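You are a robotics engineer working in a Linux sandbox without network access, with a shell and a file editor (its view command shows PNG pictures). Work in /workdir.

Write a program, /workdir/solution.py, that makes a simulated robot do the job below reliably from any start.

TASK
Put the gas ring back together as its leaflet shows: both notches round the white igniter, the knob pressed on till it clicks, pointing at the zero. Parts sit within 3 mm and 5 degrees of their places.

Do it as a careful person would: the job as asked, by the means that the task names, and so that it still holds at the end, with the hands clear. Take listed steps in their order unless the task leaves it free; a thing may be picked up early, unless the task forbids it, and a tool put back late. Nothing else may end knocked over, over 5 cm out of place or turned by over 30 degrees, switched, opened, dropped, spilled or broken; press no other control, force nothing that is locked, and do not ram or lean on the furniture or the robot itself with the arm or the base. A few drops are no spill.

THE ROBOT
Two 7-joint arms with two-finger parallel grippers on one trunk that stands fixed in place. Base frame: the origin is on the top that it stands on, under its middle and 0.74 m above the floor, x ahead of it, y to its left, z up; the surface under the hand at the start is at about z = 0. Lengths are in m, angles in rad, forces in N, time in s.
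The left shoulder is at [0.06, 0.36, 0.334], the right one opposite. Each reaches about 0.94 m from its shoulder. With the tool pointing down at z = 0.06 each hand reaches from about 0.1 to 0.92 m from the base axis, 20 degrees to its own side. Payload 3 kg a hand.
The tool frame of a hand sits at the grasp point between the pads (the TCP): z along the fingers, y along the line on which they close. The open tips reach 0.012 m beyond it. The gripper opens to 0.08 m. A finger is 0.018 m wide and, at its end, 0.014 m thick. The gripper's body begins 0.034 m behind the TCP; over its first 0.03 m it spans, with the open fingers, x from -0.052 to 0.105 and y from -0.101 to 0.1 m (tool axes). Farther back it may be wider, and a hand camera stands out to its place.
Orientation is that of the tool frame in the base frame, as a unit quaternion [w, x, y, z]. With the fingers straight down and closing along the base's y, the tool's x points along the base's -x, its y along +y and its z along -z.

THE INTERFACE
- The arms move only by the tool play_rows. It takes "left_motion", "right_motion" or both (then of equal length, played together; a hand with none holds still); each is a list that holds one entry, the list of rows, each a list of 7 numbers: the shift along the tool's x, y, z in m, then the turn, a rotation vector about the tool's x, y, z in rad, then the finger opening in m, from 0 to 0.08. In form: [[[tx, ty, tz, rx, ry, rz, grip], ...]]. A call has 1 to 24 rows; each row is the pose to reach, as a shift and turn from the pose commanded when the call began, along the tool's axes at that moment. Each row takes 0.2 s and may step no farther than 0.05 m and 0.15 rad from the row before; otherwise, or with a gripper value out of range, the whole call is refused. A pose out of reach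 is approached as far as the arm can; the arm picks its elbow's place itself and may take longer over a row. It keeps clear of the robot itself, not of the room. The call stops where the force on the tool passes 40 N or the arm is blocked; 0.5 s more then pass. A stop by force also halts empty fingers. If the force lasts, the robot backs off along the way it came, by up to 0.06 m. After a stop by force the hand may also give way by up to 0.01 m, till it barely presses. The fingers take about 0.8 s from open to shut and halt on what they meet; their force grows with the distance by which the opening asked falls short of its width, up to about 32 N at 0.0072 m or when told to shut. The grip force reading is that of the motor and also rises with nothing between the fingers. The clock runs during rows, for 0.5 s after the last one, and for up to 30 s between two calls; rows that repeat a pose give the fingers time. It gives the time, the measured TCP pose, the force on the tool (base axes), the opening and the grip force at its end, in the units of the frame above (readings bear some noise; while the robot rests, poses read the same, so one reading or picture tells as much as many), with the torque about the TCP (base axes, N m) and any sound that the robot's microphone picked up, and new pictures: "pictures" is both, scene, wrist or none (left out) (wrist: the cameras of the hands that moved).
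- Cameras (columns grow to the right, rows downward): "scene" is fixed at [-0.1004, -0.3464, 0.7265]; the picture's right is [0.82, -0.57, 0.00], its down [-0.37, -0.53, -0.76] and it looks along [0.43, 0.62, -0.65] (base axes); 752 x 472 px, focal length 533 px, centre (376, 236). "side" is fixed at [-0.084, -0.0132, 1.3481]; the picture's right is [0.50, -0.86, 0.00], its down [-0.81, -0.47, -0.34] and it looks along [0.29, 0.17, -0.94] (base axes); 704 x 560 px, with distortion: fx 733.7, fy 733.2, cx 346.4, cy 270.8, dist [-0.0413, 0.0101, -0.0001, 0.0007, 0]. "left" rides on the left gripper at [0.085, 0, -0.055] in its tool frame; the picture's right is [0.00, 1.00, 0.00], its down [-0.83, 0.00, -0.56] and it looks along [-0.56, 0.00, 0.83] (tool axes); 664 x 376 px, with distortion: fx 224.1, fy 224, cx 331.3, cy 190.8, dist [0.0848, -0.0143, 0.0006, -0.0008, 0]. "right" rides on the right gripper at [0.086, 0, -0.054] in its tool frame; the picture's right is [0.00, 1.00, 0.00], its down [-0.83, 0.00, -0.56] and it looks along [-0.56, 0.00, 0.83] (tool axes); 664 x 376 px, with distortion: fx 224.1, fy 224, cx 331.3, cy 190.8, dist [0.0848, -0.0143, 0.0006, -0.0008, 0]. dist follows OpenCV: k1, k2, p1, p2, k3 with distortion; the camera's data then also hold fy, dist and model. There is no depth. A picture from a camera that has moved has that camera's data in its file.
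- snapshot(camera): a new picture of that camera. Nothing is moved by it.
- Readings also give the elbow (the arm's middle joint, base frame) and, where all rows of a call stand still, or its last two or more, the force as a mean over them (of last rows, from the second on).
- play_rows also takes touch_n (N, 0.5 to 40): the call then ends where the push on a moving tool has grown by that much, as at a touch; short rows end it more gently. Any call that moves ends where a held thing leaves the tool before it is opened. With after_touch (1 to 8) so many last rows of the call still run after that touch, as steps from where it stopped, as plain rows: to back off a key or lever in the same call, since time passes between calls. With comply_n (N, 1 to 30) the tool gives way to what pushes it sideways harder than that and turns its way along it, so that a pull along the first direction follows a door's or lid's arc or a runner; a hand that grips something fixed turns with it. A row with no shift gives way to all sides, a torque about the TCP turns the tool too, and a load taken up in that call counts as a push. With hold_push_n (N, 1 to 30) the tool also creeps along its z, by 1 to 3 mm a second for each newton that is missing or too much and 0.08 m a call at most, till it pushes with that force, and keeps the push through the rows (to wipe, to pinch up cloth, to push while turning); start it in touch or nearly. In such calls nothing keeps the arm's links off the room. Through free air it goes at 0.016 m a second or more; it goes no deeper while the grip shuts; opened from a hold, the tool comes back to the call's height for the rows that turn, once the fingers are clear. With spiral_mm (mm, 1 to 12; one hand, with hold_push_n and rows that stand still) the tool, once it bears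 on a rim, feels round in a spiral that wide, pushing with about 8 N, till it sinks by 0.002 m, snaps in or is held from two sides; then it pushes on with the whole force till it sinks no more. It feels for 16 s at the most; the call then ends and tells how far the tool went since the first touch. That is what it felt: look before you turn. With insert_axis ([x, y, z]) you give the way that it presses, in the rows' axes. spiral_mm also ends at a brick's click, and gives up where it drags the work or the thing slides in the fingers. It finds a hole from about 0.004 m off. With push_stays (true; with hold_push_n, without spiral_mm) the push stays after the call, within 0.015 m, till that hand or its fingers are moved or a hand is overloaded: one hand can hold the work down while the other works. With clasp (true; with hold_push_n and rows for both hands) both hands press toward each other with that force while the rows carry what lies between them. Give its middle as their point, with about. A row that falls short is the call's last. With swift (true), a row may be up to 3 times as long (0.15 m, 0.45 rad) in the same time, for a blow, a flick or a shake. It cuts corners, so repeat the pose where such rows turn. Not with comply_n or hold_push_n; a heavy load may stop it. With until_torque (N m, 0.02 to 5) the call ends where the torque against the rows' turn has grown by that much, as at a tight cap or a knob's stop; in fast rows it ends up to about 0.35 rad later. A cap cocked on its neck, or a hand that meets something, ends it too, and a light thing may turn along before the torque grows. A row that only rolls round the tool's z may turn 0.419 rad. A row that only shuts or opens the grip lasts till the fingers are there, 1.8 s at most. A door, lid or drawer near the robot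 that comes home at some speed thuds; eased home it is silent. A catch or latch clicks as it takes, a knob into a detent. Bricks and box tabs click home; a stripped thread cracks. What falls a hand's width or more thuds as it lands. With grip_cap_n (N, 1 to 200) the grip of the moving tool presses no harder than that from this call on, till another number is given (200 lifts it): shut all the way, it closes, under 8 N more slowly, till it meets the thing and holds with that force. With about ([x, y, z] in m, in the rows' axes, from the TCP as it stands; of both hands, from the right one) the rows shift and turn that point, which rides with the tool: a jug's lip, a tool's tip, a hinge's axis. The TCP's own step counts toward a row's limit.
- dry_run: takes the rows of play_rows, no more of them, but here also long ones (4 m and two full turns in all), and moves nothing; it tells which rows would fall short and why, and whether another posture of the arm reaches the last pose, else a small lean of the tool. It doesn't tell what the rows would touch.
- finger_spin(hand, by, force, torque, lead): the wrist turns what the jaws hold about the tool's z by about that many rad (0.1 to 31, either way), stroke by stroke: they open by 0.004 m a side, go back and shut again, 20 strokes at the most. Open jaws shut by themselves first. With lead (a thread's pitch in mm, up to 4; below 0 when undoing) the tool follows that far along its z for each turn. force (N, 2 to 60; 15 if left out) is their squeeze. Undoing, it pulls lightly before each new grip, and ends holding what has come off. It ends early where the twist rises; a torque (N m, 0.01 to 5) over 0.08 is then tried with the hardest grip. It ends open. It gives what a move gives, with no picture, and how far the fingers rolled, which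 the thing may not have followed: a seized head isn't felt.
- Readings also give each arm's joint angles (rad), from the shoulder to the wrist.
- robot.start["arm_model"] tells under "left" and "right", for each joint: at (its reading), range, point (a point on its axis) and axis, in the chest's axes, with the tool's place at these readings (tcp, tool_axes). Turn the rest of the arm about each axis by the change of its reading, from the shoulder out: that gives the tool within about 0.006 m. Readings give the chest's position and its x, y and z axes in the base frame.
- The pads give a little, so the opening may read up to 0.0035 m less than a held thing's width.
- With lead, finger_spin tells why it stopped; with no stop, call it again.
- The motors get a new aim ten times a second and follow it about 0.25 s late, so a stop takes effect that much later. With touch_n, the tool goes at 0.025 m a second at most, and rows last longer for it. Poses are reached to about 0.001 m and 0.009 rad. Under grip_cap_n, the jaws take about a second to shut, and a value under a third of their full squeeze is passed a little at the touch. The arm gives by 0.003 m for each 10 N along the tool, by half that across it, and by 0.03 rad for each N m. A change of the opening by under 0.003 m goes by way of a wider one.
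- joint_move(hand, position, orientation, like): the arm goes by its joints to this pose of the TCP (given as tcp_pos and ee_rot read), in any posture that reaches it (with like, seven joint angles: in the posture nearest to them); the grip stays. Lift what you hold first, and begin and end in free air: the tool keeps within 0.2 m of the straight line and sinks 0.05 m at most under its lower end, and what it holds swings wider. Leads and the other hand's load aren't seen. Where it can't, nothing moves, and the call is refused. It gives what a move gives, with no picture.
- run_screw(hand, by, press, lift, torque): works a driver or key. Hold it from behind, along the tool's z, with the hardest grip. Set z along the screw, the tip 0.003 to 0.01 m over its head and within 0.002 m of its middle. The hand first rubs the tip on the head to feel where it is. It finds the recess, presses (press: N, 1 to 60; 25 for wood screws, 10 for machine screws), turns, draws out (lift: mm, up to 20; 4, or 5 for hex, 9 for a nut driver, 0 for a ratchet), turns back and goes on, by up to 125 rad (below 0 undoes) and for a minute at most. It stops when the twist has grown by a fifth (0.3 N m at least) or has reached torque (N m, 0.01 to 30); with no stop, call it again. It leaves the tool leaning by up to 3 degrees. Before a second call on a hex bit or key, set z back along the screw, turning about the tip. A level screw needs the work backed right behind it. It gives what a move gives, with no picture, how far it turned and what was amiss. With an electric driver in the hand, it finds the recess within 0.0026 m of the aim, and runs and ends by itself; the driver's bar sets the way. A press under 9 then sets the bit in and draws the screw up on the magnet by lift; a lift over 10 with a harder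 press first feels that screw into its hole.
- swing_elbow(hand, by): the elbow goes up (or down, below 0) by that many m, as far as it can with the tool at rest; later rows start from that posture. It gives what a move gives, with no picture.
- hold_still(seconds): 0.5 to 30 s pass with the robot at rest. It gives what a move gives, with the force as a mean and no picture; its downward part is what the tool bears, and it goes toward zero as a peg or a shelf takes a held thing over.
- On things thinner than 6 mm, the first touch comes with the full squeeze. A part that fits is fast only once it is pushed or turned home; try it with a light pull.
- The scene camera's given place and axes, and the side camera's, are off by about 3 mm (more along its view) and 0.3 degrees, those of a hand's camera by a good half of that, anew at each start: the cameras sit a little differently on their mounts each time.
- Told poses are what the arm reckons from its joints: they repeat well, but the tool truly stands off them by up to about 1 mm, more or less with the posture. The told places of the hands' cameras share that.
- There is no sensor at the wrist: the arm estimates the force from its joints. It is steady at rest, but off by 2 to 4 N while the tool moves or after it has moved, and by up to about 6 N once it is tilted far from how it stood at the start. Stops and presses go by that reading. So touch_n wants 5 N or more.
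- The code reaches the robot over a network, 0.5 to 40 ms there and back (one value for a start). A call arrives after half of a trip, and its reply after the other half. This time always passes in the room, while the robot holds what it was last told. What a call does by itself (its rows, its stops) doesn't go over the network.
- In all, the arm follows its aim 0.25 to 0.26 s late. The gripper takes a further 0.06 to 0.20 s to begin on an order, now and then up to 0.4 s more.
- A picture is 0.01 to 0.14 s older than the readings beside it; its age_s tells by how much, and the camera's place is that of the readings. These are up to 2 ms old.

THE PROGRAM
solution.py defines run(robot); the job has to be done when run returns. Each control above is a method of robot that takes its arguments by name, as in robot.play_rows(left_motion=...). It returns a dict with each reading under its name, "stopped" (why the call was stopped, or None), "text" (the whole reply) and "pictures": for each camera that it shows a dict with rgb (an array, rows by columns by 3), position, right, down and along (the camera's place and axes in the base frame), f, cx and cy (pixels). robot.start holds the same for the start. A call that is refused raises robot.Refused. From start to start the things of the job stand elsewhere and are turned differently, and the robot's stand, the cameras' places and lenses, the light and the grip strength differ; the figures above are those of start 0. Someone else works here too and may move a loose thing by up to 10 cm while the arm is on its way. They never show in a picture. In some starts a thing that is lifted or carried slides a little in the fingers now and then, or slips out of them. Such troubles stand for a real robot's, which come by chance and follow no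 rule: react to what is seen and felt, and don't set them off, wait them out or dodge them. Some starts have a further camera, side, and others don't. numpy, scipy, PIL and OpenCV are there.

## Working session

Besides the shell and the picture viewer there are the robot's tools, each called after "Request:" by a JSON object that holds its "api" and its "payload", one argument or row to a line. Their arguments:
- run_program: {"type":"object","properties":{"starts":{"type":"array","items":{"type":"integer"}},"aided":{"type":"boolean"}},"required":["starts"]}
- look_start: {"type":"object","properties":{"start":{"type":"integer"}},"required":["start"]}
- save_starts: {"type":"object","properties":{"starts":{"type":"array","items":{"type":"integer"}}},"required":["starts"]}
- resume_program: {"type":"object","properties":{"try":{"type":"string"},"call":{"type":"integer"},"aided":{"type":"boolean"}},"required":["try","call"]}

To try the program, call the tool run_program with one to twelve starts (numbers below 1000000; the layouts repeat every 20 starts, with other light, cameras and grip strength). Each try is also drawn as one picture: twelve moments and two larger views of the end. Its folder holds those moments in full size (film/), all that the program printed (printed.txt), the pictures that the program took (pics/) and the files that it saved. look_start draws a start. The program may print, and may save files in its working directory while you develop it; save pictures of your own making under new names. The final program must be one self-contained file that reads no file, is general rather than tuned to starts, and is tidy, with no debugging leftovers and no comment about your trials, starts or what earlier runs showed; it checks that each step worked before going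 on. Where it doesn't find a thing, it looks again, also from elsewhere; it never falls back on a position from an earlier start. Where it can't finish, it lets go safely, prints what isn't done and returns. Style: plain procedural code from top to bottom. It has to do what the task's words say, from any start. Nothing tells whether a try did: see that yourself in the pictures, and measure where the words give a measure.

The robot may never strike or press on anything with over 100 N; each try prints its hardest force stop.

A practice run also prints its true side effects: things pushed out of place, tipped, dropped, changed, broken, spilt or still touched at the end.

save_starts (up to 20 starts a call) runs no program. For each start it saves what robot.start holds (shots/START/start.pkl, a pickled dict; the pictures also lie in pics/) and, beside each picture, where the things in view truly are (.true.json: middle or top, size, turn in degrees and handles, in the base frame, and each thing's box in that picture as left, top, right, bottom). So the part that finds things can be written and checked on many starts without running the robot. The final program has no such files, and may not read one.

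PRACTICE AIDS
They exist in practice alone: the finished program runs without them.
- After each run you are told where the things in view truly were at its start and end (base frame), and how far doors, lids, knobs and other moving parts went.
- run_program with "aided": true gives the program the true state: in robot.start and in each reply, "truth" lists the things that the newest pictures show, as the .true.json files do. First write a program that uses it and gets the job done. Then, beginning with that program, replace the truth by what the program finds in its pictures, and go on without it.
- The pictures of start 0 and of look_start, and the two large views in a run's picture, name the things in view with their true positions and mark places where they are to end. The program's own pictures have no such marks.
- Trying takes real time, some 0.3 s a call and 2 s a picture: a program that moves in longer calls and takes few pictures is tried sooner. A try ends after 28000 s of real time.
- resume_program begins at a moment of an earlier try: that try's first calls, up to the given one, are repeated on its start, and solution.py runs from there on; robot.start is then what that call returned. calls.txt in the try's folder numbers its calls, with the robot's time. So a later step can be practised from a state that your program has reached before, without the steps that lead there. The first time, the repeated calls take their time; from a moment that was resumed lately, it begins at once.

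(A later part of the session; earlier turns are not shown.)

View /workdir/v/a.png

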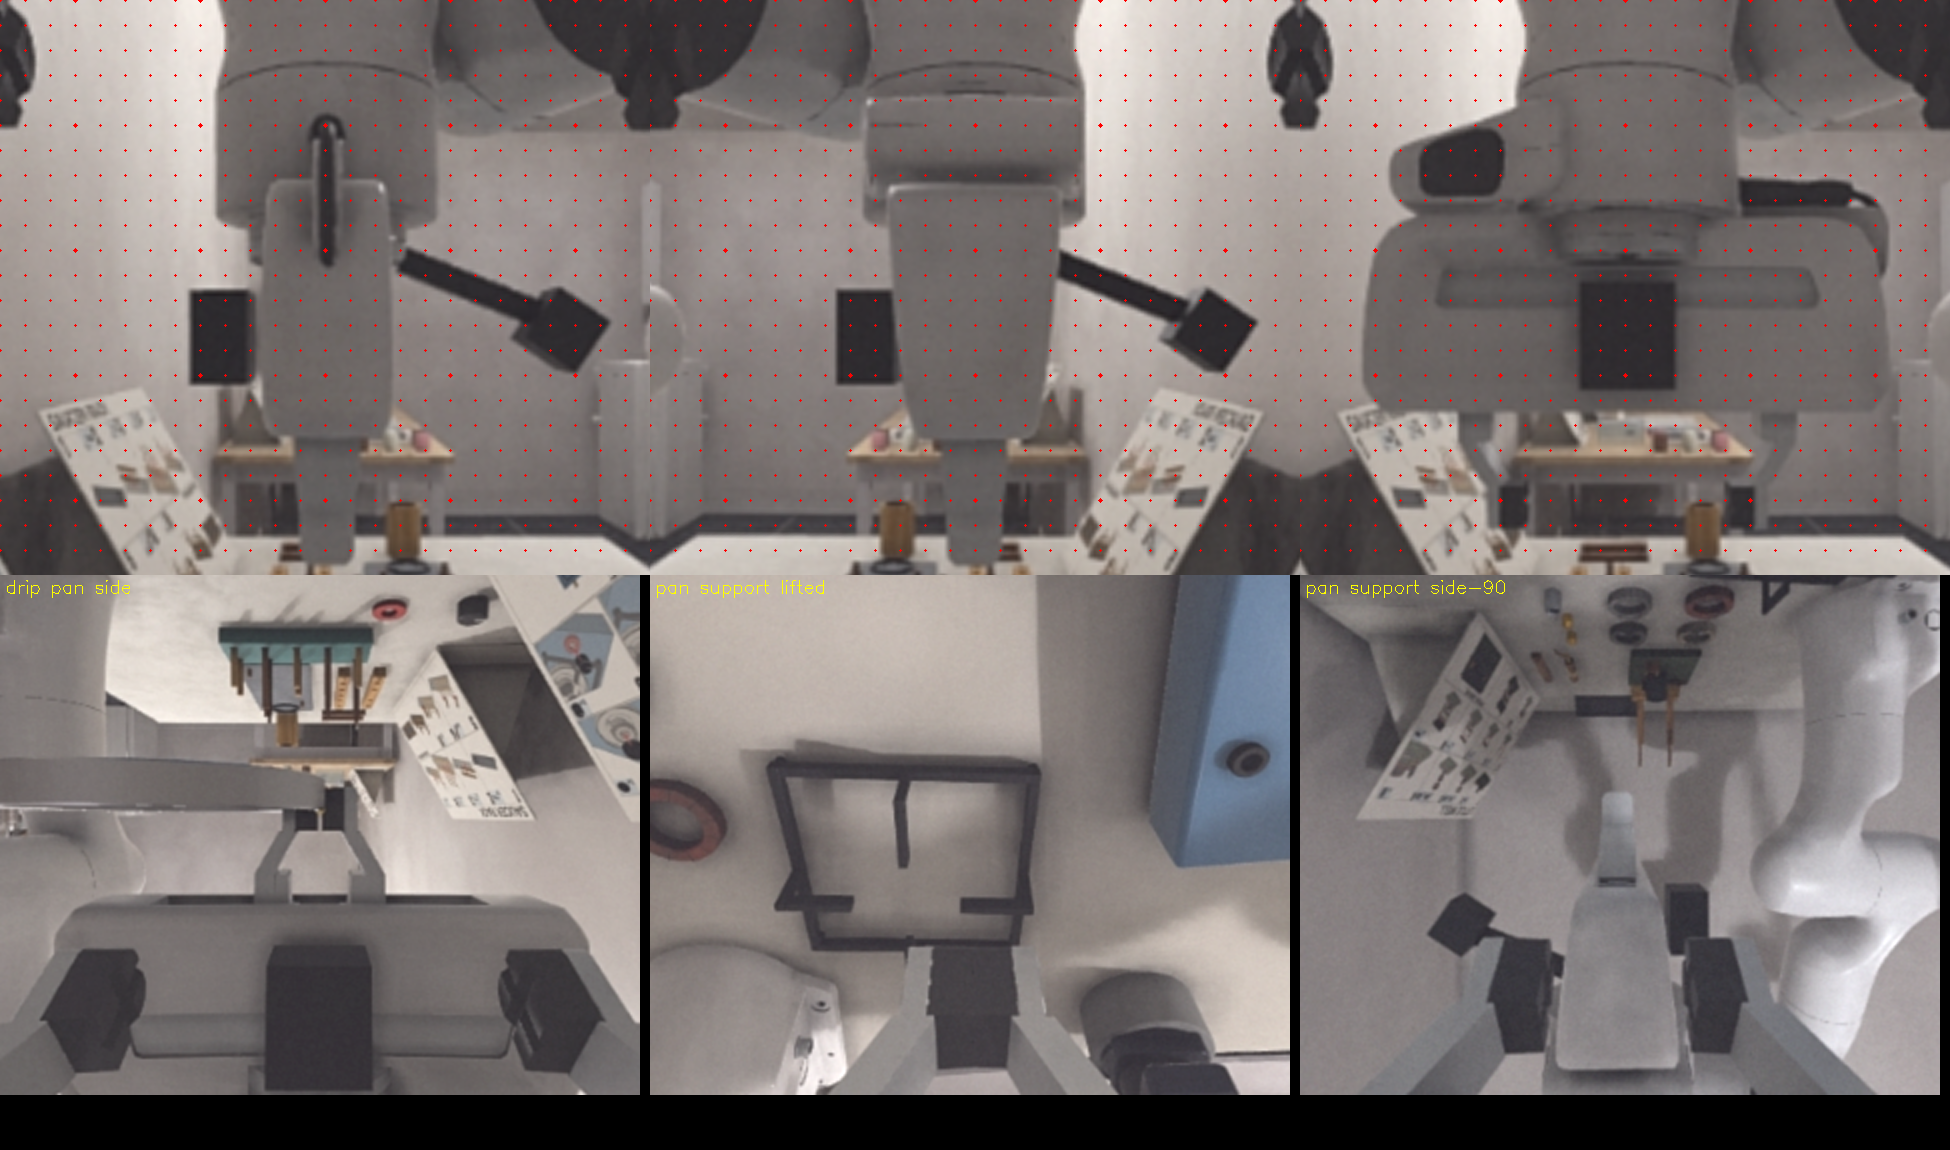

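```bash
cd /workdir; ls; ls dev runs shots | head -100; cat dev/base.py dev/lg.py dev/geo.py dev/meas.py
```

```text
dev
pics
runs
shots
solution.py
start0
v
dev:
base.py
e1.py
e2.py
e3.py
e4.py
e5.py
geo.py
h1.py
h2.py
lay.py
lg.py
m1.py
meas.py
mont.py
stove.pkl

runs:
002_start7
003_start7
004_start14
005_start14
006_start0
006_start11
006_start12
006_start13
006_start14
006_start7
007_start15

shots:
0
1
10
11
12
13
14
15
16
17
18
19
2
3
4
5
6
7
8
9
import numpy as np, cv2, pickle
from scipy.spatial.transform import Rotation as Rot
d = np.radians
S = {}

def quat_R(q):
    return Rot.from_quat([q[1], q[2], q[3], q[0]]).as_matrix()

def pose(hand):
    r = S['last']
    return np.array(r[hand + '_tcp_pos'], float), quat_R(r[hand + '_ee_rot'])

def down(yaw=0.0, pitch=0.0):
    return Rot.from_euler('z', yaw).as_matrix() @ Rot.from_euler('y', pitch).as_matrix() @ np.diag([-1.0, 1, -1])

def move(robot, hand, p, yaw, pitch=0.0, grip=None, step=0.045, turn=0.13, **kw):
    if grip is not None:
        S['grip'][hand] = grip
    g = S['grip'][hand]
    a = S['cmd'][hand]
    b = np.r_[p, yaw, pitch]
    n = max(1, int(np.ceil(max(np.linalg.norm((b - a)[:3]) / step, np.linalg.norm((b - a)[3:]) / turn))))
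    way = [a + (b - a) * (i + 1) / n for i in range(n)]
    for k in range(0, n, 22):
        c = S['cmd'][hand]
        R0 = down(*c[3:])
        rows = [list(map(float, np.r_[R0.T @ (w[:3] - c[:3]), Rot.from_matrix(R0.T @ down(*w[3:])).as_rotvec(), g])) for w in way[k:k + 22]]
        r = robot.play_rows(**{hand + '_motion': [rows]}, **kw)
        S['last'] = r
        S['cmd'][hand] = way[k:k + 22][-1]
        extra = [l for l in r['text'].split('\n') if not l.startswith(('clock', 'left_', 'right_', 'chest')) and 'joints allow' not in l]
        if r['stopped'] or extra:
            print('STOP', r['stopped'], extra)
        if r['stopped'] or 'out of reach' in r['text']:
            pm, Rm = pose(hand)
            e = Rot.from_matrix(Rm @ np.diag([-1.0, 1, -1])).as_euler('ZYX')
            y = e[0] + 2 * np.pi * np.round((S['cmd'][hand][3] - e[0]) / 2 / np.pi)
            S['cmd'][hand] = np.r_[pm, y, e[1]]
            break
    return r

def init(robot):
    S['last'] = robot.start
    S['grip'] = {'left': 0.08, 'right': 0.08}
    S['log'] = []
    S['cmd'] = {h: np.r_[pose(h)[0], 0, 0] for h in ('left', 'right')}

def snap(robot, hand, tag):
    r = robot.snapshot(camera=hand)
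    S['log'].append((tag, hand, {k: v for k, v in S['last'].items() if k != 'pictures'}, r))
    return r

def cam_to(robot, hand, target, dist, yaw, pitch, tag=''):
    R = down(yaw, pitch)
    along = R @ np.array([-0.56, 0, 0.83])
    c = np.array(target) - along * dist
    p = c - R @ np.array([0.085, 0, -0.055])
    move(robot, hand, p, yaw, pitch)
    e1 = (pose(hand)[0] - p) * 1000
    if tag:
        S['last'] = robot.hold_still(seconds=0.5)
        print(tag, 'err', e1.round(1), ((pose(hand)[0] - p) * 1000).round(1), np.degrees(Rot.from_matrix(pose(hand)[1] @ R.T).as_rotvec()).round(2))
        snap(robot, hand, tag)

def grip(robot, hand, g, **kw):
    S['grip'][hand] = g
    r = robot.play_rows(**{hand + '_motion': [[[0, 0, 0, 0, 0, 0, g]] * 2]}, **kw)
    S['last'] = r
    print('grip', g, r[hand + '_width'], r[hand + '_gripper_force'], r[hand + '_ft_force'], r['stopped'], r['clock'])

def truth(robot, name):
    return [t for t in robot.start['truth'] if t['name'] == name][0]

def dump():
    pickle.dump(S['log'], open('log.pkl', 'wb'))
import pickle,cv2,numpy as np,glob,sys
def load(run):
    return pickle.load(open(glob.glob(f'/workdir/runs/{run:03d}_*/log.pkl')[0],'rb'))
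def pic(e): return e[3]['pictures'][e[1]]
def norm(im): return np.clip(im.astype(float)*235/max(60,np.percentile(im,99.7)),0,255).astype(np.uint8)
def tile(ims,cols,out):
    H=max(i.shape[0] for i in ims);W=max(i.shape[1] for i in ims)
    ims=[cv2.copyMakeBorder(i,0,H-i.shape[0],0,W-i.shape[1],cv2.BORDER_CONSTANT) for i in ims]
    while len(ims)%cols: ims.append(ims[0]*0)
    cv2.imwrite('/workdir/v/'+out+'.png',np.vstack([np.hstack(ims[i:i+cols]) for i in range(0,len(ims),cols)])[:,:,::-1])
def crop(rgb,c,sc,txt=''):
    im=norm(rgb[c[1]:c[3],c[0]:c[2]])
    im=cv2.resize(im,None,fx=sc,fy=sc,interpolation=cv2.INTER_CUBIC)
    cv2.putText(im,txt,(5,18),0,0.6,(255,255,0),1)
    return im
def loads(run,s):
    return pickle.load(open(f'/workdir/runs/{run:03d}_start{s}/log.pkl','rb'))
import numpy as np, cv2
from scipy.spatial.transform import Rotation as Rot
from scipy.optimize import least_squares
from lg import *
def camof(p, off=None):
    R=np.array([p['right'],p['down'],p['along']],float).T
    u,_,vt=np.linalg.svd(R);R=u@vt
    c=np.array(p['position'],float)
    if off is not None:
        c=c+R@off[:3];R=R@Rot.from_rotvec(off[3:]).as_matrix()
    return dict(R=R,c=c,f=np.array([p['f'],p.get('fy',p['f'])]),pp=np.array([p['cx'],p['cy']]),dist=np.array(p.get('dist',np.zeros(5))),rgb=p['rgb'])
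def project(cam,P):
    q=(P-cam['c'])@cam['R'];z=np.maximum(q[...,2],1e-3)
    x,y=q[...,0]/z,q[...,1]/z
    k1,k2,p1,p2,k3=cam['dist'];r2=np.minimum(x*x+y*y,4)
    g=1+r2*(k1+r2*(k2+r2*k3))
    return np.stack([x*g+2*p1*x*y+p2*(r2+2*x*x),y*g+p1*(r2+2*y*y)+2*p2*x*y],-1)*cam['f']+cam['pp']
def ortho(cam,c,z,half,res):
    g=np.arange(-half,half+1e-9,res)
    X,Y=np.meshgrid(c[0]+g,c[1]-g)
    uv=project(cam,np.stack([X,Y,X*0+z],-1)).astype(np.float32)
    return cv2.remap(cam['rgb'],uv[...,0],uv[...,1],cv2.INTER_CUBIC)
def grid(im,half,res,step=0.01):
    im=norm(im).copy();n=im.shape[0]
    for v in np.arange(-half,half+1e-9,step):
        for w in np.arange(-half,half+1e-9,step):
            cv2.circle(im,(int(round((v+half)/res)),int(round((w+half)/res))),2 if abs(v)+abs(w)<1e-6 else 0,(255,0,0),-1)
    return im
from geo import *
import pickle
MM=1e-3
def tube(r_in,r_out,z0,z1,x=0,y=0): return ('tube',np.array([r_in,r_out,z0,z1,x,y])*MM,0)
def block(x0,x1,y0,y1,z0,z1,turn=0): return ('block',np.array([x0,y0,z0,x1,y1,z1])*MM,np.radians(turn))
def Rz(a): return Rot.from_euler('z',a).as_matrix()
def frame(p,R=np.eye(3)):
    T=np.eye(4);T[:3,:3]=R;T[:3,3]=p;return T
def app(T,P): return P@T[:3,:3].T+T[:3,3]
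def hits(solids,o,D,t1=1.0,shrink=0.0002):
    out=np.zeros(len(D),bool)
    D=np.where(np.abs(D)<1e-12,1e-12,D)
    for kind,s,turn in solids:
        if kind=='block':
            R=Rz(turn);oo=o@R;dd=D@R;dd=np.where(np.abs(dd)<1e-12,1e-12,dd)
            a=(s[:3]+shrink-oo)/dd;b=(s[3:]-shrink-oo)/dd
            out|=np.maximum(np.minimum(a,b).max(1),0)<np.minimum(np.maximum(a,b).min(1),t1)
        else:
            a=(s[2]+shrink-o[2])/D[:,2];b=(s[3]-shrink-o[2])/D[:,2]
            oo=o[:2]-s[4:];A=(D[:,:2]**2).sum(1);m=-(D[:,:2]@oo)/A;gap=oo@oo-m*m*A
            w=np.sqrt(np.maximum((s[1]-shrink)**2-gap,0)/A)
            lo=np.maximum(np.maximum(np.minimum(a,b),m-w),0);hi=np.minimum(np.minimum(np.maximum(a,b),m+w),t1)
            wi=np.sqrt(np.maximum((s[0]+shrink*(s[0]>0))**2-gap,0)/A)
            out|=(lo<hi)&((lo<m-wi)|(hi>m+wi))
    return out
def arc(r,z,n,x=0,y=0,a0=0,a1=360):
    a=np.radians(a0+(a1-a0)*(np.arange(n)+.5)/n)
    return np.c_[np.c_[x+r*np.cos(a),y+r*np.sin(a),a*0+z]*MM,-np.sin(a),np.cos(a),a*0]
def line(p,q,n,turn=0):
    p,q=np.array(p,float),np.array(q,float);t=((np.arange(n)+.5)/n)[:,None];R=Rz(np.radians(turn))
    return np.c_[(p+t*(q-p))@R.T*MM,np.tile(R@(q-p)/np.linalg.norm(q-p),(n,1))]
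def fingers(w):
    w=w*500
    return [b for t in (0,180) for b in (block(-10,10,w-2,w+15,-9,13,t),block(-11,11,w+4,w+22,-22,-8,t),block(-12,12,w+5,w+28,-36,-22,t))]+[block(-22,22,-100,100,-70,-33)]
a_=np.arcsin(0.5622)
MOUNT=frame([0.085,0,-0.0551],np.array([[0,1,0],[-np.cos(a_),0,-np.sin(a_)],[-np.sin(a_),0,np.cos(a_)]]).T)
def tool_of(p):
    c=camof(p);return frame(c['c'],c['R'])@np.linalg.inv(MOUNT)
def match(cam,E,solids,T,occ,span,dark):
    P=app(T,E[:,:3]);Ti=np.linalg.inv(T);o=app(Ti,cam['c'])
    ok=~hits(solids,o,E[:,:3]-o)
    for s,To in occ:
        Tj=np.linalg.inv(To);oo=app(Tj,cam['c']);ok&=~hits(s,oo,app(Tj,P)-oo,shrink=0)
    uv=project(cam,P);side=np.cross(E[:,3:],E[:,:3]-o);side/=np.linalg.norm(side,axis=1)[:,None]
    dist=np.linalg.norm(E[:,:3]-o,axis=1)[:,None]
    t=project(cam,app(T,E[:,:3]+1e-4*E[:,3:]))-uv;t/=np.linalg.norm(t,axis=1)[:,None]+1e-12
    n=np.c_[-t[:,1],t[:,0]];n*=np.sign(((project(cam,app(T,E[:,:3]+1e-4*side))-uv)*n).sum(1))[:,None]
    H,W=cam['rgb'].shape[:2]
    ok&=(uv[:,0]>6)&(uv[:,0]<W-6)&(uv[:,1]>6)&(uv[:,1]<H-6)&(((P-cam['c'])@cam['R'])[:,2]>0.02)
    s=np.arange(-span-.5,span+.51,0.25)
    img=cv2.GaussianBlur(cam['rgb'].astype(np.float32),(0,0),0.6)
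    prof=0
    for k in (-1,0,1):
        g=(uv[:,None]+k*t[:,None]+s[None,:,None]*n[:,None]).astype(np.float32)
        prof=prof+cv2.remap(img,g[...,0],g[...,1],cv2.INTER_CUBIC)/3
    G=prof[:,4:]-prof[:,:-4];s=s[2:-2]
    if dark:
        pol=hits(solids,o,E[:,:3]-side*dist*0.002-o,9,0).astype(int)-hits(solids,o,E[:,:3]+side*dist*0.002-o,9,0)
        G=np.maximum(G.mean(2)*pol[:,None],0);ok&=pol!=0
    else: G=np.sqrt((G**2).mean(2)+6*((G-G.mean(2,keepdims=True))**2).mean(2))
    pk=np.zeros_like(G);pk[:,1:-1]=G[:,1:-1]*((G[:,1:-1]>=G[:,:-2])&(G[:,1:-1]>G[:,2:]))
    i=(pk*np.exp(-.5*(s/span/0.8)**2)).argmax(1);r=np.arange(len(i));i=np.clip(i,1,len(s)-2)
    ok&=pk[r,i]>3
    off=s[i]+0.25*0.5*(G[r,i-1]-G[r,i+1])/np.minimum(G[r,i-1]-2*G[r,i]+G[r,i+1],-1e-6)
    return ok,uv+n*np.where(ok,off,0)[:,None],n,np.minimum(pk[r,i]/10,1)
def solve(build,par,free,obs,dark=False,spans=(4,3,2,1.5,1.5),prior={}):
    """obs: list of (picture, width, camkey, posefn(par)); par holds camkey+'0..5' offsets in mm / mrad"""
    def cam(p,key,par): return camof(p,np.array([par.get(f'{key}{i}',0) for i in range(6)])*MM)
    for k in free: par.setdefault(k,0.)
    p0=dict(par)
    for span in spans:
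        E,so=build(par)
        M=[match(cam(p,key,par),E,so,pf(par),[(fingers(w),tool_of(p))] if w is not None else [],span,dark) for p,w,key,pf in obs]
        def res(x):
            q=dict(par);q.update(zip(free,x));E,_=build(q)
            r=[(((project(cam(p,key,q),app(pf(q),E[ok,:3]))-uv[ok])*n[ok]).sum(1))*wt[ok] for (p,w,key,pf),(ok,uv,n,wt) in zip(obs,M)]
            return np.concatenate(r+[[(q[k]-p0[k])*prior.get(k,0.05) for k in free]])
        sol=least_squares(res,[par[k] for k in free],loss='soft_l1',f_scale=0.3)
        par.update(zip(free,sol.x))
    print({k:round(float(par[k]),2) for k in free},'n',len(sol.fun),'med',np.median(np.abs(sol.fun)).round(3))
    return [(cam(p,key,par),app(pf(par),build(par)[0][m[0],:3])) for (p,w,key,pf),m in zip(obs,M)]
def overlay(cam,P,size=600,txt=''):
    uv=project(cam,P);lo=uv.min(0)-8;hi=uv.max(0)+8;c=(lo+hi)/2;sc=size/(hi-lo).max()
    A=np.array([[sc,0,size/2-sc*c[0]],[0,sc,size/2-sc*c[1]]])
    im=norm(cv2.warpAffine(cam['rgb'],A,(size,size),flags=cv2.INTER_CUBIC)).copy()
    for u in uv: cv2.circle(im,tuple(np.round(A@np.r_[u,1]).astype(int).tolist()),1,(0,255,0),-1)
    cv2.putText(im,txt,(5,18),0,0.6,(255,255,0),1)
    return im
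def ck(k): return [f'{k}{i}' for i in range(6)]
def W(e): return e[2][e[1]+'_width']
```

```bash
cd /workdir; cat dev/m1.py dev/h2.py dev/e5.py dev/e4.py dev/lay.py
```

```text
from meas import *
L3=load(3);L4=load(4)
def stove(q):
    globals().update(q)
    so=[block(-hw,hw,-fr,bk,0,zt),tube(ci,co,zt,zc),tube(0,ri,zt,zi,xi),tube(0,rb,zt,zb,0,-ys),tube(0,3,zt,zs-1,0,-ys),tube(0,rs,zt,zs,0,-ys)]
    E=[line((-hw,-fr+5,ze),(-hw,bk-5,ze),30),line((hw,-fr+5,ze),(hw,bk-5,ze),30),line((-hw+5,-fr,ze),(hw-5,-fr,ze),30),line((-hw+5,bk,ze),(hw-5,bk,ze),30),
       arc(ci,zc,50),arc(co,zc,70),arc(ri,zi,10,xi),arc(rb,zb,30,0,-ys),arc(rs,zs,10,0,-ys)]
    so[0]=block(-hw,hw,-fr,bk,0,min(ze,zt))
    for a in (-1,1):
        for b in (-1,1):
            so.append(tube(0,ro,zt,zo,a*sp,b*sp));E+=[arc(ro,zo,24,a*sp,b*sp),arc(ro,zt,24,a*sp,b*sp)]
    return np.vstack(E),so
par=dict(hw=98,fr=146.5,bk=94.3,zt=57.6,ze=57.2,ci=15.2,co=20.9,zc=73.7,ri=2.06,zi=82.6,xi=28,rb=8.5,zb=64,ys=119.5,rs=2.2,zs=81,ro=8.1,zo=63,sp=78,X=362,Y=10,A=0)
pf=lambda q: frame(np.array([q['X'],q['Y'],0])*MM,Rz(-np.pi/2+q['A']*MM))
obs=[(pic(L3[i]),0.08,'a',pf) for i in (7,8,9)]+[(pic(L4[i]),0.08,'b',pf) for i in range(32,43)]
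free=list(par)
solve(stove,par,['X','Y']+ck('a')[:3]+ck('b')[:3],obs,spans=(3,3))
o=solve(stove,par,free+ck('a')+ck('b'),obs,spans=(3,3,2,2,1.5,1.5))
pickle.dump(par,open('stove.pkl','wb'))

def near(x,c,r): 
    cam,P=x;return cam,P[np.linalg.norm(P[:,:2]-c,axis=1)<r]
ims=[overlay(*near(o[i],(0.243,0.01),0.012),380) for i in (7,8,11)]+[overlay(*near(o[i],(0.284,-0.068),0.012),380) for i in (1,11)]
L5=load(5)
C={k:par['b'+k[1]] for k in ck('l')}
def table(q): return frame(np.array([q['X'],q['Y'],q.get('Z',0)])*MM,Rz(np.radians(q['A'])))
def free6(k,T0): return lambda q: T0@frame(np.array([q.get(k+str(i),0) for i in range(3)])*MM,Rot.from_rotvec(np.array([q.get(k+str(i),0) for i in range(3,6)])*MM*10).as_matrix())
def tcp(e,h):
    q=e[2][h+'_ee_rot'];return frame(e[2][h+'_tcp_pos'],Rot.from_quat([*q[1:],q[0]]).as_matrix())
def held(L,i0,idx,T0):
    h=L[i0][1];G=np.linalg.inv(tcp(L[i0],h))@T0
    return [(pic(L[i]),W(L[i]),L[i][1][0],free6('h',tcp(L[i],h)@G)) for i in idx]
def crown(q):
    globals().update(q)
    return np.vstack([arc(ro,z2,60),arc(ro,z1,60),arc(ri,zt,40),arc(rs,0,40),arc(rs,z1,40),arc(rh,0,30)]),[tube(ri,ro,z1,min(z2,zt)),tube(rh,rs,0,z1)]
q=dict(ro=28.5,ri=11,z1=9,z2=22,zt=22,rs=14,rh=11,X=444,Y=193,A=86);f=list(q);q.update(C)
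obs=[(pic(L5[i]),W(L5[i]),'l',table) for i in (17,)]+held(L5,18,(20,21,22),table(q))
solve(crown,q,ck('h')+['X','Y'],obs,spans=(6,4))
o=solve(crown,q,f+ck('h'),obs);ims+=[overlay(*x,380) for x in o[:3]]
def cap(q):
    globals().update(q)
    return np.vstack([arc(ro,z2,60),arc(ro,z1,60),arc(ri,zt,40),arc(rs,0,40)]),[tube(0,ro,z1,z2),tube(0,rs,0,z1),tube(0,ri,z2,zt)]
q=dict(ro=28.5,ri=20,z1=6,z2=12,zt=14,rs=9.5,X=530,Y=364,A=0);f=list(q);q.update(C)
obs=[(pic(L5[i]),W(L5[i]),'l',table) for i in (23,)]+held(L5,24,(26,27),table(q))
solve(cap,q,ck('h')+['X','Y'],obs,spans=(6,4),dark=True)
o=solve(cap,q,f+ck('h'),obs,dark=True);ims+=[overlay(*x,380) for x in o[:2]]
def star(q):
    globals().update(q)
    E=[arc(ri,12,50),arc(ri,z1,50)];so=[tube(ri,ro,z1,12)]
    for t in (0,90,180,270):
        E+=[arc(ro,12,10,0,0,t+20,t+70),arc(ro,z1,10,0,0,t+20,t+70),line((L,-w,12),(L,w,12),6,t),line((24,w,12),(L,w,12),10,t),line((24,-w,12),(L,-w,12),10,t),line((xt,w,0),(L,w,0),5,t),line((xt,-w,0),(L,-w,0),5,t),line((xt,-w,0),(xt,-w,z1),4,t),line((xt,w,0),(xt,w,z1),4,t),line((xt,wi,0),(L,wi,0),5,t),line((xt,-wi,0),(L,-wi,0),5,t)]
        so+=[block(20,L,-w,w,z1,12,t),block(xt,L,wi,w,0,z1,t),block(xt,L,-w,-wi,0,z1,t)]
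    return np.vstack(E),so
q=dict(ro=24,ri=17.5,z1=8,L=52,w=6.7,wi=4.7,xt=40,X=413,Y=-178,A=123);f=list(q)
T0=table(dict(X=399,Y=-180,A=123))
obs=[(pic(L3[14]),0.08,'c',table),(pic(L5[6]),0.07,'r',free6('g',T0))]+held(L5,7,(9,10,11,12),T0)
solve(star,q,ck('h')+['X','Y','g0','g1'],obs,spans=(6,4))
o=solve(star,q,f+ck('h')+['g0','g1','g5'],obs);ims+=[overlay(*o[i],380) for i in (0,3,5)]
def knob(q):
    globals().update(q)
    return np.vstack([arc(r0,0,60),arc(r1,z2,60),arc(r2,z3,60)]),[tube(0,r0,0,2),tube(0,r1,0,z2),tube(0,r2,z2,z3)]
q=dict(r0=18,r1=18,r2=17,z2=21,z3=22,X=469,Y=-313,A=0);f=list(q)
obs=[(pic(L5[i]),W(L5[i]),'r',table) for i in (0,)]+held(L5,1,(3,4),table(q))
solve(knob,q,ck('h')+['X','Y'],obs,spans=(6,4),dark=True)
o=solve(knob,q,f+ck('h'),obs,dark=True);ims+=[overlay(*x,380) for x in o[1:2]]
def collar(q):
    globals().update(q)
    return np.vstack([arc(ro,0,60),arc(ro,z2,60),arc(ri,z2,40),arc(ri,0,40)]),[tube(ri,ro,0,z2)]
q=dict(ro=19.5,ri=9.5,z2=8,X=389,Y=-311,A=0);f=list(q)
obs=[(pic(L4[i]),W(L4[i]),'r',table) for i in (7,)]+held(L4,8,(9,10,11),table(q))
solve(collar,q,ck('h')+['X','Y'],obs,spans=(6,4))
o=solve(collar,q,f+ck('h'),obs)
def pan(q):
    globals().update(q)
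    E=[arc(ro,13,100),arc(ri,13,100),arc(rh,zf,50,0,0,15,345),arc(rn,zf,5,0,0,-an,an),line((rh,0,zf),(rn,0,zf),6,an),line((rh,0,zf),(rn,0,zf),6,-an)]
    return np.vstack(E),[tube(ri,ro,0,13)]
q=dict(ro=62,ri=60,rh=22,rn=33,an=10,zf=2,X=251,Y=-180,A=-6);f=list(q)
obs=[(pic(L3[i]),0.08,'c',table) for i in (12,13)]
solve(pan,q,['X','Y'],obs,spans=(6,4))
o=solve(pan,q,f,obs);ims+=[overlay(*x,380) for x in o[1:2]]
tile(ims,5,'a')
from meas import *
import time
CELL=0.0025
def fingers(w):
    w=w*500
    return [b for t in (0,180) for b in (block(-9.5,9.5,w-2,w+14.5,-7,12.5,t),block(-10,10,w+6,w+20,-15,-6,t),block(-10,10,w+10,w+25,-23,-14,t),block(-11,11,w+8,w+27,-40,-22,t))]+[block(-18,18,-100,100,-70,-36)]
def prep(p):
    cam=camof(p);H,W=cam['rgb'].shape[:2]
    K=np.array([[cam['f'][0],0,cam['pp'][0]],[0,cam['f'][1],cam['pp'][1]],[0,0,1]])
    im=cv2.undistort(cam['rgb'],K,cam['dist']).astype(np.float32)
    u,v=np.meshgrid(np.arange(0,W,4)+1.5,np.arange(0,H,4)+1.5)
    D=(np.stack([u,v,u*0+1],-1).reshape(-1,3)@np.linalg.inv(K).T)@MOUNT[:3,:3].T
    m=hits(fingers(0.08),MOUNT[:3,3],D,9,-0.002).reshape(u.shape)
    m=cv2.resize((~m).astype(np.uint8),(W,H),interpolation=cv2.INTER_NEAREST)&cv2.undistort(np.ones((H,W),np.uint8),K,cam['dist'])
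    m=cv2.erode(m,np.ones((7,7))).astype(np.float32)
    blur=lambda a,s:cv2.GaussianBlur(a,(0,0),s)
    l=np.log(blur(im,1.0)+15);g=l.mean(2)
    f=np.dstack([g,1.5*(l[...,0]-l[...,2]),3*(l[...,1]-g)])
    f-=np.median(f[m>0],axis=0)
    ch=l[...,0]-l[...,1];ch-=np.median(ch[m>0])
    col=cv2.dilate((ch>0.07).astype(np.float32),np.ones((3,3)))*m
    f=(f-blur(f*m[...,None],4)/(blur(m,4)[...,None]+1e-3))*m[...,None]
    f=f/np.sqrt(blur((f*f).sum(2),3)+0.04**2)[...,None]
    return cam,K,np.dstack([f,m]),np.dstack([(f*f).sum(2),col])
def heightmap(views,x0,y0,nx,ny):
    V=[prep(p) for p in views]
    zs=np.arange(0,0.19,0.003)
    Sc=[];Hu=[]
    for z in zs:
        S=0;Q=0
        for cam,K,f,q in V:
            A=K@cam['R'].T@np.array([[0,CELL,x0-cam['c'][0]],[CELL,0,y0-cam['c'][1]],[0,0,z-cam['c'][2]]])
            S=S+cv2.warpPerspective(f,A,(ny,nx),flags=cv2.INTER_LINEAR|cv2.WARP_INVERSE_MAP)
            Q=Q+cv2.warpPerspective(q,A,(ny,nx),flags=cv2.INTER_LINEAR|cv2.WARP_INVERSE_MAP)
        n=S[...,3]
        Hu.append((n>2.5)&(Q[...,1]>0.7*n));Q=Q[...,0]
        cov=(S[...,0]**2+S[...,1]**2+S[...,2]**2-Q)/np.maximum(n*(n-1),1)
        var=Q/np.maximum(n,1)
        b=lambda a:cv2.GaussianBlur(a,(0,0),1.8)
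        Sc.append(b(cov)/(b(var)+0.06)*(n>2.5))
    return zs,np.array(Sc),np.array(Hu)
if __name__=='__main__':
  ims=[]
  for s in (0,7,11,12,13,14):
    L=loads(6,s);t=time.time()
    y={0:.26,7:.01,11:.46,12:-.04,13:.01,14:.01}[s]
    zs,Sc,Hu=heightmap([pic(e) for e in L],0,y-0.65,320,500)

    A=np.mean([np.roll(np.maximum(Sc[i],0)**2,-int(round(z*0.577/CELL)),0) for i,z in enumerate(zs) if z<0.15],0)
    i0=int((0.46 if s!=13 else 0.41)/CELL);A[:i0]=0;A[i0+50:]=0
    h=(np.cumprod(Hu[10:],0).sum(0)+10)*0.003*Hu[10]
    low=Sc[:12];hl=zs[low.argmax(0)]*(low.max(0)>0.5)*(low.argmax(0)<11)
    h=np.maximum(h,hl*(hl>0.005))
    im=cv2.applyColorMap(np.clip(h/0.2*255+10,0,255).astype(np.uint8),cv2.COLORMAP_TURBO)[:,:,::-1]*(h>0)[...,None]
    im=im.astype(np.uint8).copy()
    X=0.414-(s==13)*0.05
    print(s,[[int(1000*h[int((X-.044*a)/CELL)-3:,int((0.65-0.403-.044*b)/CELL)-3:][:7,:7].max()) for a in range(5)] for b in range(2)])
    for j in range(500):
        if A[:,j].max()>0.15: im[A[:,j].argmax(),j]=255
        im[319-int(A[:,j].max()*150),j]=(255,0,255)
    lc={0:.221,7:-.03,11:.46,12:-.084,13:-.045,14:.001}[s]
    for e in (lc-.21,lc+.21,y-0.45): im[200::3,int((e-y+.65)/CELL)]=(0,255,0)
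    im[319-15,::5]=255;im[319-30,::5]=255
    ims.append(cv2.resize(im,None,fx=1.33,fy=1.33,interpolation=0))
  tile(ims,3,'a')
def show(robot, hand, name, yaw, z, w, off=(0, 0), dist=0.15, turns=(0,)):
    other = 'left' if hand == 'right' else 'right'
    sg = 1 if hand == 'right' else -1
    c = np.array(truth(robot, name)['centre'])
    p = np.array([c[0] + off[0], c[1] + off[1], z])
    move(robot, hand, [p[0], p[1], 0.2], yaw, 0, w)
    move(robot, hand, p + [0, 0, 0.07], yaw)
    S['last'] = robot.hold_still(seconds=0.5)
    snap(robot, hand, name + ' above')
    move(robot, hand, p, yaw, step=0.015)
    grip(robot, hand, 0)
    snap(robot, hand, name + ' gripped')
    move(robot, hand, [p[0], p[1], 0.2], yaw)
    S['last'] = robot.hold_still(seconds=1)
    r = snap(robot, hand, name + ' lifted')
    print(S['last'][hand + '_ft_force'], S['last'][hand + '_moment'], [t for t in r['truth'] if t['name'] == name])
    q = np.array([0.36, -0.04 * sg, 0.26])
    move(robot, hand, q, sg * d(90))
    cam_to(robot, other, q, dist, -sg * d(90), d(-56), name + ' side')
    for t in turns[1:]:
        move(robot, hand, q, sg * d(90) + d(t))
        S['last'] = robot.hold_still(seconds=0.5)
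        snap(robot, other, name + ' side%d' % t)
    if len(turns) > 1: move(robot, hand, q, sg * d(90))
    if name not in ('pan support', 'drip pan'):
        move(robot, hand, q, sg * d(90), d(-30))
        S['last'] = robot.hold_still(seconds=0.5)
        snap(robot, other, name + ' under30')
        move(robot, hand, q + [0, sg * 0.06, -0.015], sg * d(90), d(-80))
        S['last'] = robot.hold_still(seconds=0.5)
        snap(robot, other, name + ' under80')
        move(robot, hand, q, sg * d(90), d(-60))
    cam_to(robot, other, q, 0.3, -sg * d(90), d(-56))
    move(robot, hand, [p[0], p[1], 0.25], yaw)
    move(robot, hand, p + [0, 0, 0.02], yaw)
    move(robot, hand, p, yaw, step=0.01)
    grip(robot, hand, w)
    move(robot, hand, [p[0], p[1], 0.2], yaw)

def run(robot):
    init(robot)
    try:
        for h, y in (('left', 0.25), ('right', -0.25)):
            p, R = pose(h)
            move(robot, h, [p[0], p[1], 0.36], 0)
            move(robot, h, [0.40, y, 0.36], 0)
        cam_to(robot, 'left', [0.40, -0.1, 0.33], 0.3, -d(90), d(-56))
        for a in (-90, -45, 0, 45, 90, 180):
            move(robot, 'right', [0.40, -0.1, 0.27], d(a))
            S['last'] = robot.hold_still(seconds=0.5)
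            snap(robot, 'left', 'hand%d' % a)
        cam_to(robot, 'left', [0.36, 0, 0.26], 0.3, -d(90), d(-56))
        show(robot, 'right', 'drip pan', d(100), 0.016, 0.03, off=(0.061 * np.cos(d(10)), 0.061 * np.sin(d(10))), dist=0.19)
        move(robot, 'right', [0.42, -0.3, 0.3], 0)
        move(robot, 'left', [0.40, 0.2, 0.3], 0)
        C = [0.264, 0.12, 0.03]
        for yaw, pit, dist in ((0, 30, 0.24), (-50, 20, 0.2), (-140, 0, 0.26), (-190, -15, 0.27), (-190, -35, 0.29)):
            cam_to(robot, 'left', C, dist, d(yaw), d(pit), 'support')
        move(robot, 'left', [0.40, 0.15, 0.25], d(-180))
        cam_to(robot, 'right', [0.36, 0, 0.26], 0.27, d(90), d(-56))
        a = d(-7)
        show(robot, 'left', 'pan support', d(-187), 0.049, 0.03, off=(0.05 * np.cos(a), 0.05 * np.sin(a)), dist=0.27, turns=(0, -45, -90))
    finally:
        dump()
def both(robot, goals, **kw):
    n = 1
    for h, b in goals.items():
        a = S['cmd'][h]; b = np.array(b)
        n = max(n, int(np.ceil(max(np.linalg.norm((b - a)[:3]) / 0.045, np.linalg.norm((b - a)[3:]) / 0.13))))
    args = {}
    for h, b in goals.items():
        c = S['cmd'][h]; b = np.array(b); R0 = down(*c[3:])
        way = [c + (b - c) * (i + 1) / n for i in range(n)] + [b]
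        args[h + '_motion'] = [[list(map(float, np.r_[R0.T @ (w[:3] - c[:3]), Rot.from_matrix(R0.T @ down(*w[3:])).as_rotvec(), 0.08])) for w in way]]
        S['cmd'][h] = b
    r = robot.play_rows(**args, **kw)
    S['last'] = r
    if r['stopped'] or 'reach' in r['text']: print(r['text'][-400:])
    return r
def keep(r, tag):
    for h in ('left', 'right'):
        S['log'].append((tag, h, {k: v for k, v in r.items() if k != 'pictures'}, {'pictures': {h: r['pictures'][h]}}))
def run(robot):
    init(robot)
    both(robot, {h: [*S['cmd'][h][:2], 0.36, 0, 0] for h in ('left', 'right')})
    r = both(robot, {'left': [0.40, 0.32, 0.36, 0, d(30)], 'right': [0.40, -0.16, 0.36, 0, d(30)]}, pictures='wrist')
    keep(r, 'first')
    tr = {t['name']: t for t in r['truth']}
    y = tr['gas ring']['centre'][1]
    for x, z, p, ks in ((0.48, 0.33, 15, (0, 1, 2)), (0.32, 0.31, 34, (2, 1, 0))):
        for k in ks:
            keep(both(robot, {'left': [x, y + 0.08 + 0.12 * k, z, 0, d(p)], 'right': [x, min(y - 0.16, 0.22) - 0.24 + 0.12 * k, z, 0, d(p)]}, pictures='wrist'), 'survey')
    print(tr['gas ring'])
    dump()
import json,glob,pickle
names=['gas ring','drip pan','burner crown','burner cap','pan support','coffee pot star','knob collar','gas knob','gas ring leaflet']
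for s in range(20):
    T={}
    oth=[]
    for f in glob.glob(f'shots/{s}/pics/*.true.json'):
        for t in json.load(open(f))['things']:
            if t['name'] in names: T[t['name']]=t
            else: oth.append((t['name'],tuple(t['centre'][:2])))
    st=pickle.load(open(f'shots/{s}/start.pkl','rb'))
    print('---',s,st['left_tcp_pos'],st['right_tcp_pos'],st['pictures']['scene']['position'],st['chest position'], 'side' in st['pictures'])
    for n in names:
        if n in T:
            t=T[n];print('  ',n,t['centre'],t['size'],t['yaw'],t['tilt'],t['foot_top_z'], {k:v for k,v in t.items() if k not in('name','centre','size','yaw','tilt','foot_top_z','box')})
        else: print('  ',n,'MISSING')
    print('   ',sorted(set(o[0] for o in oth)))
```

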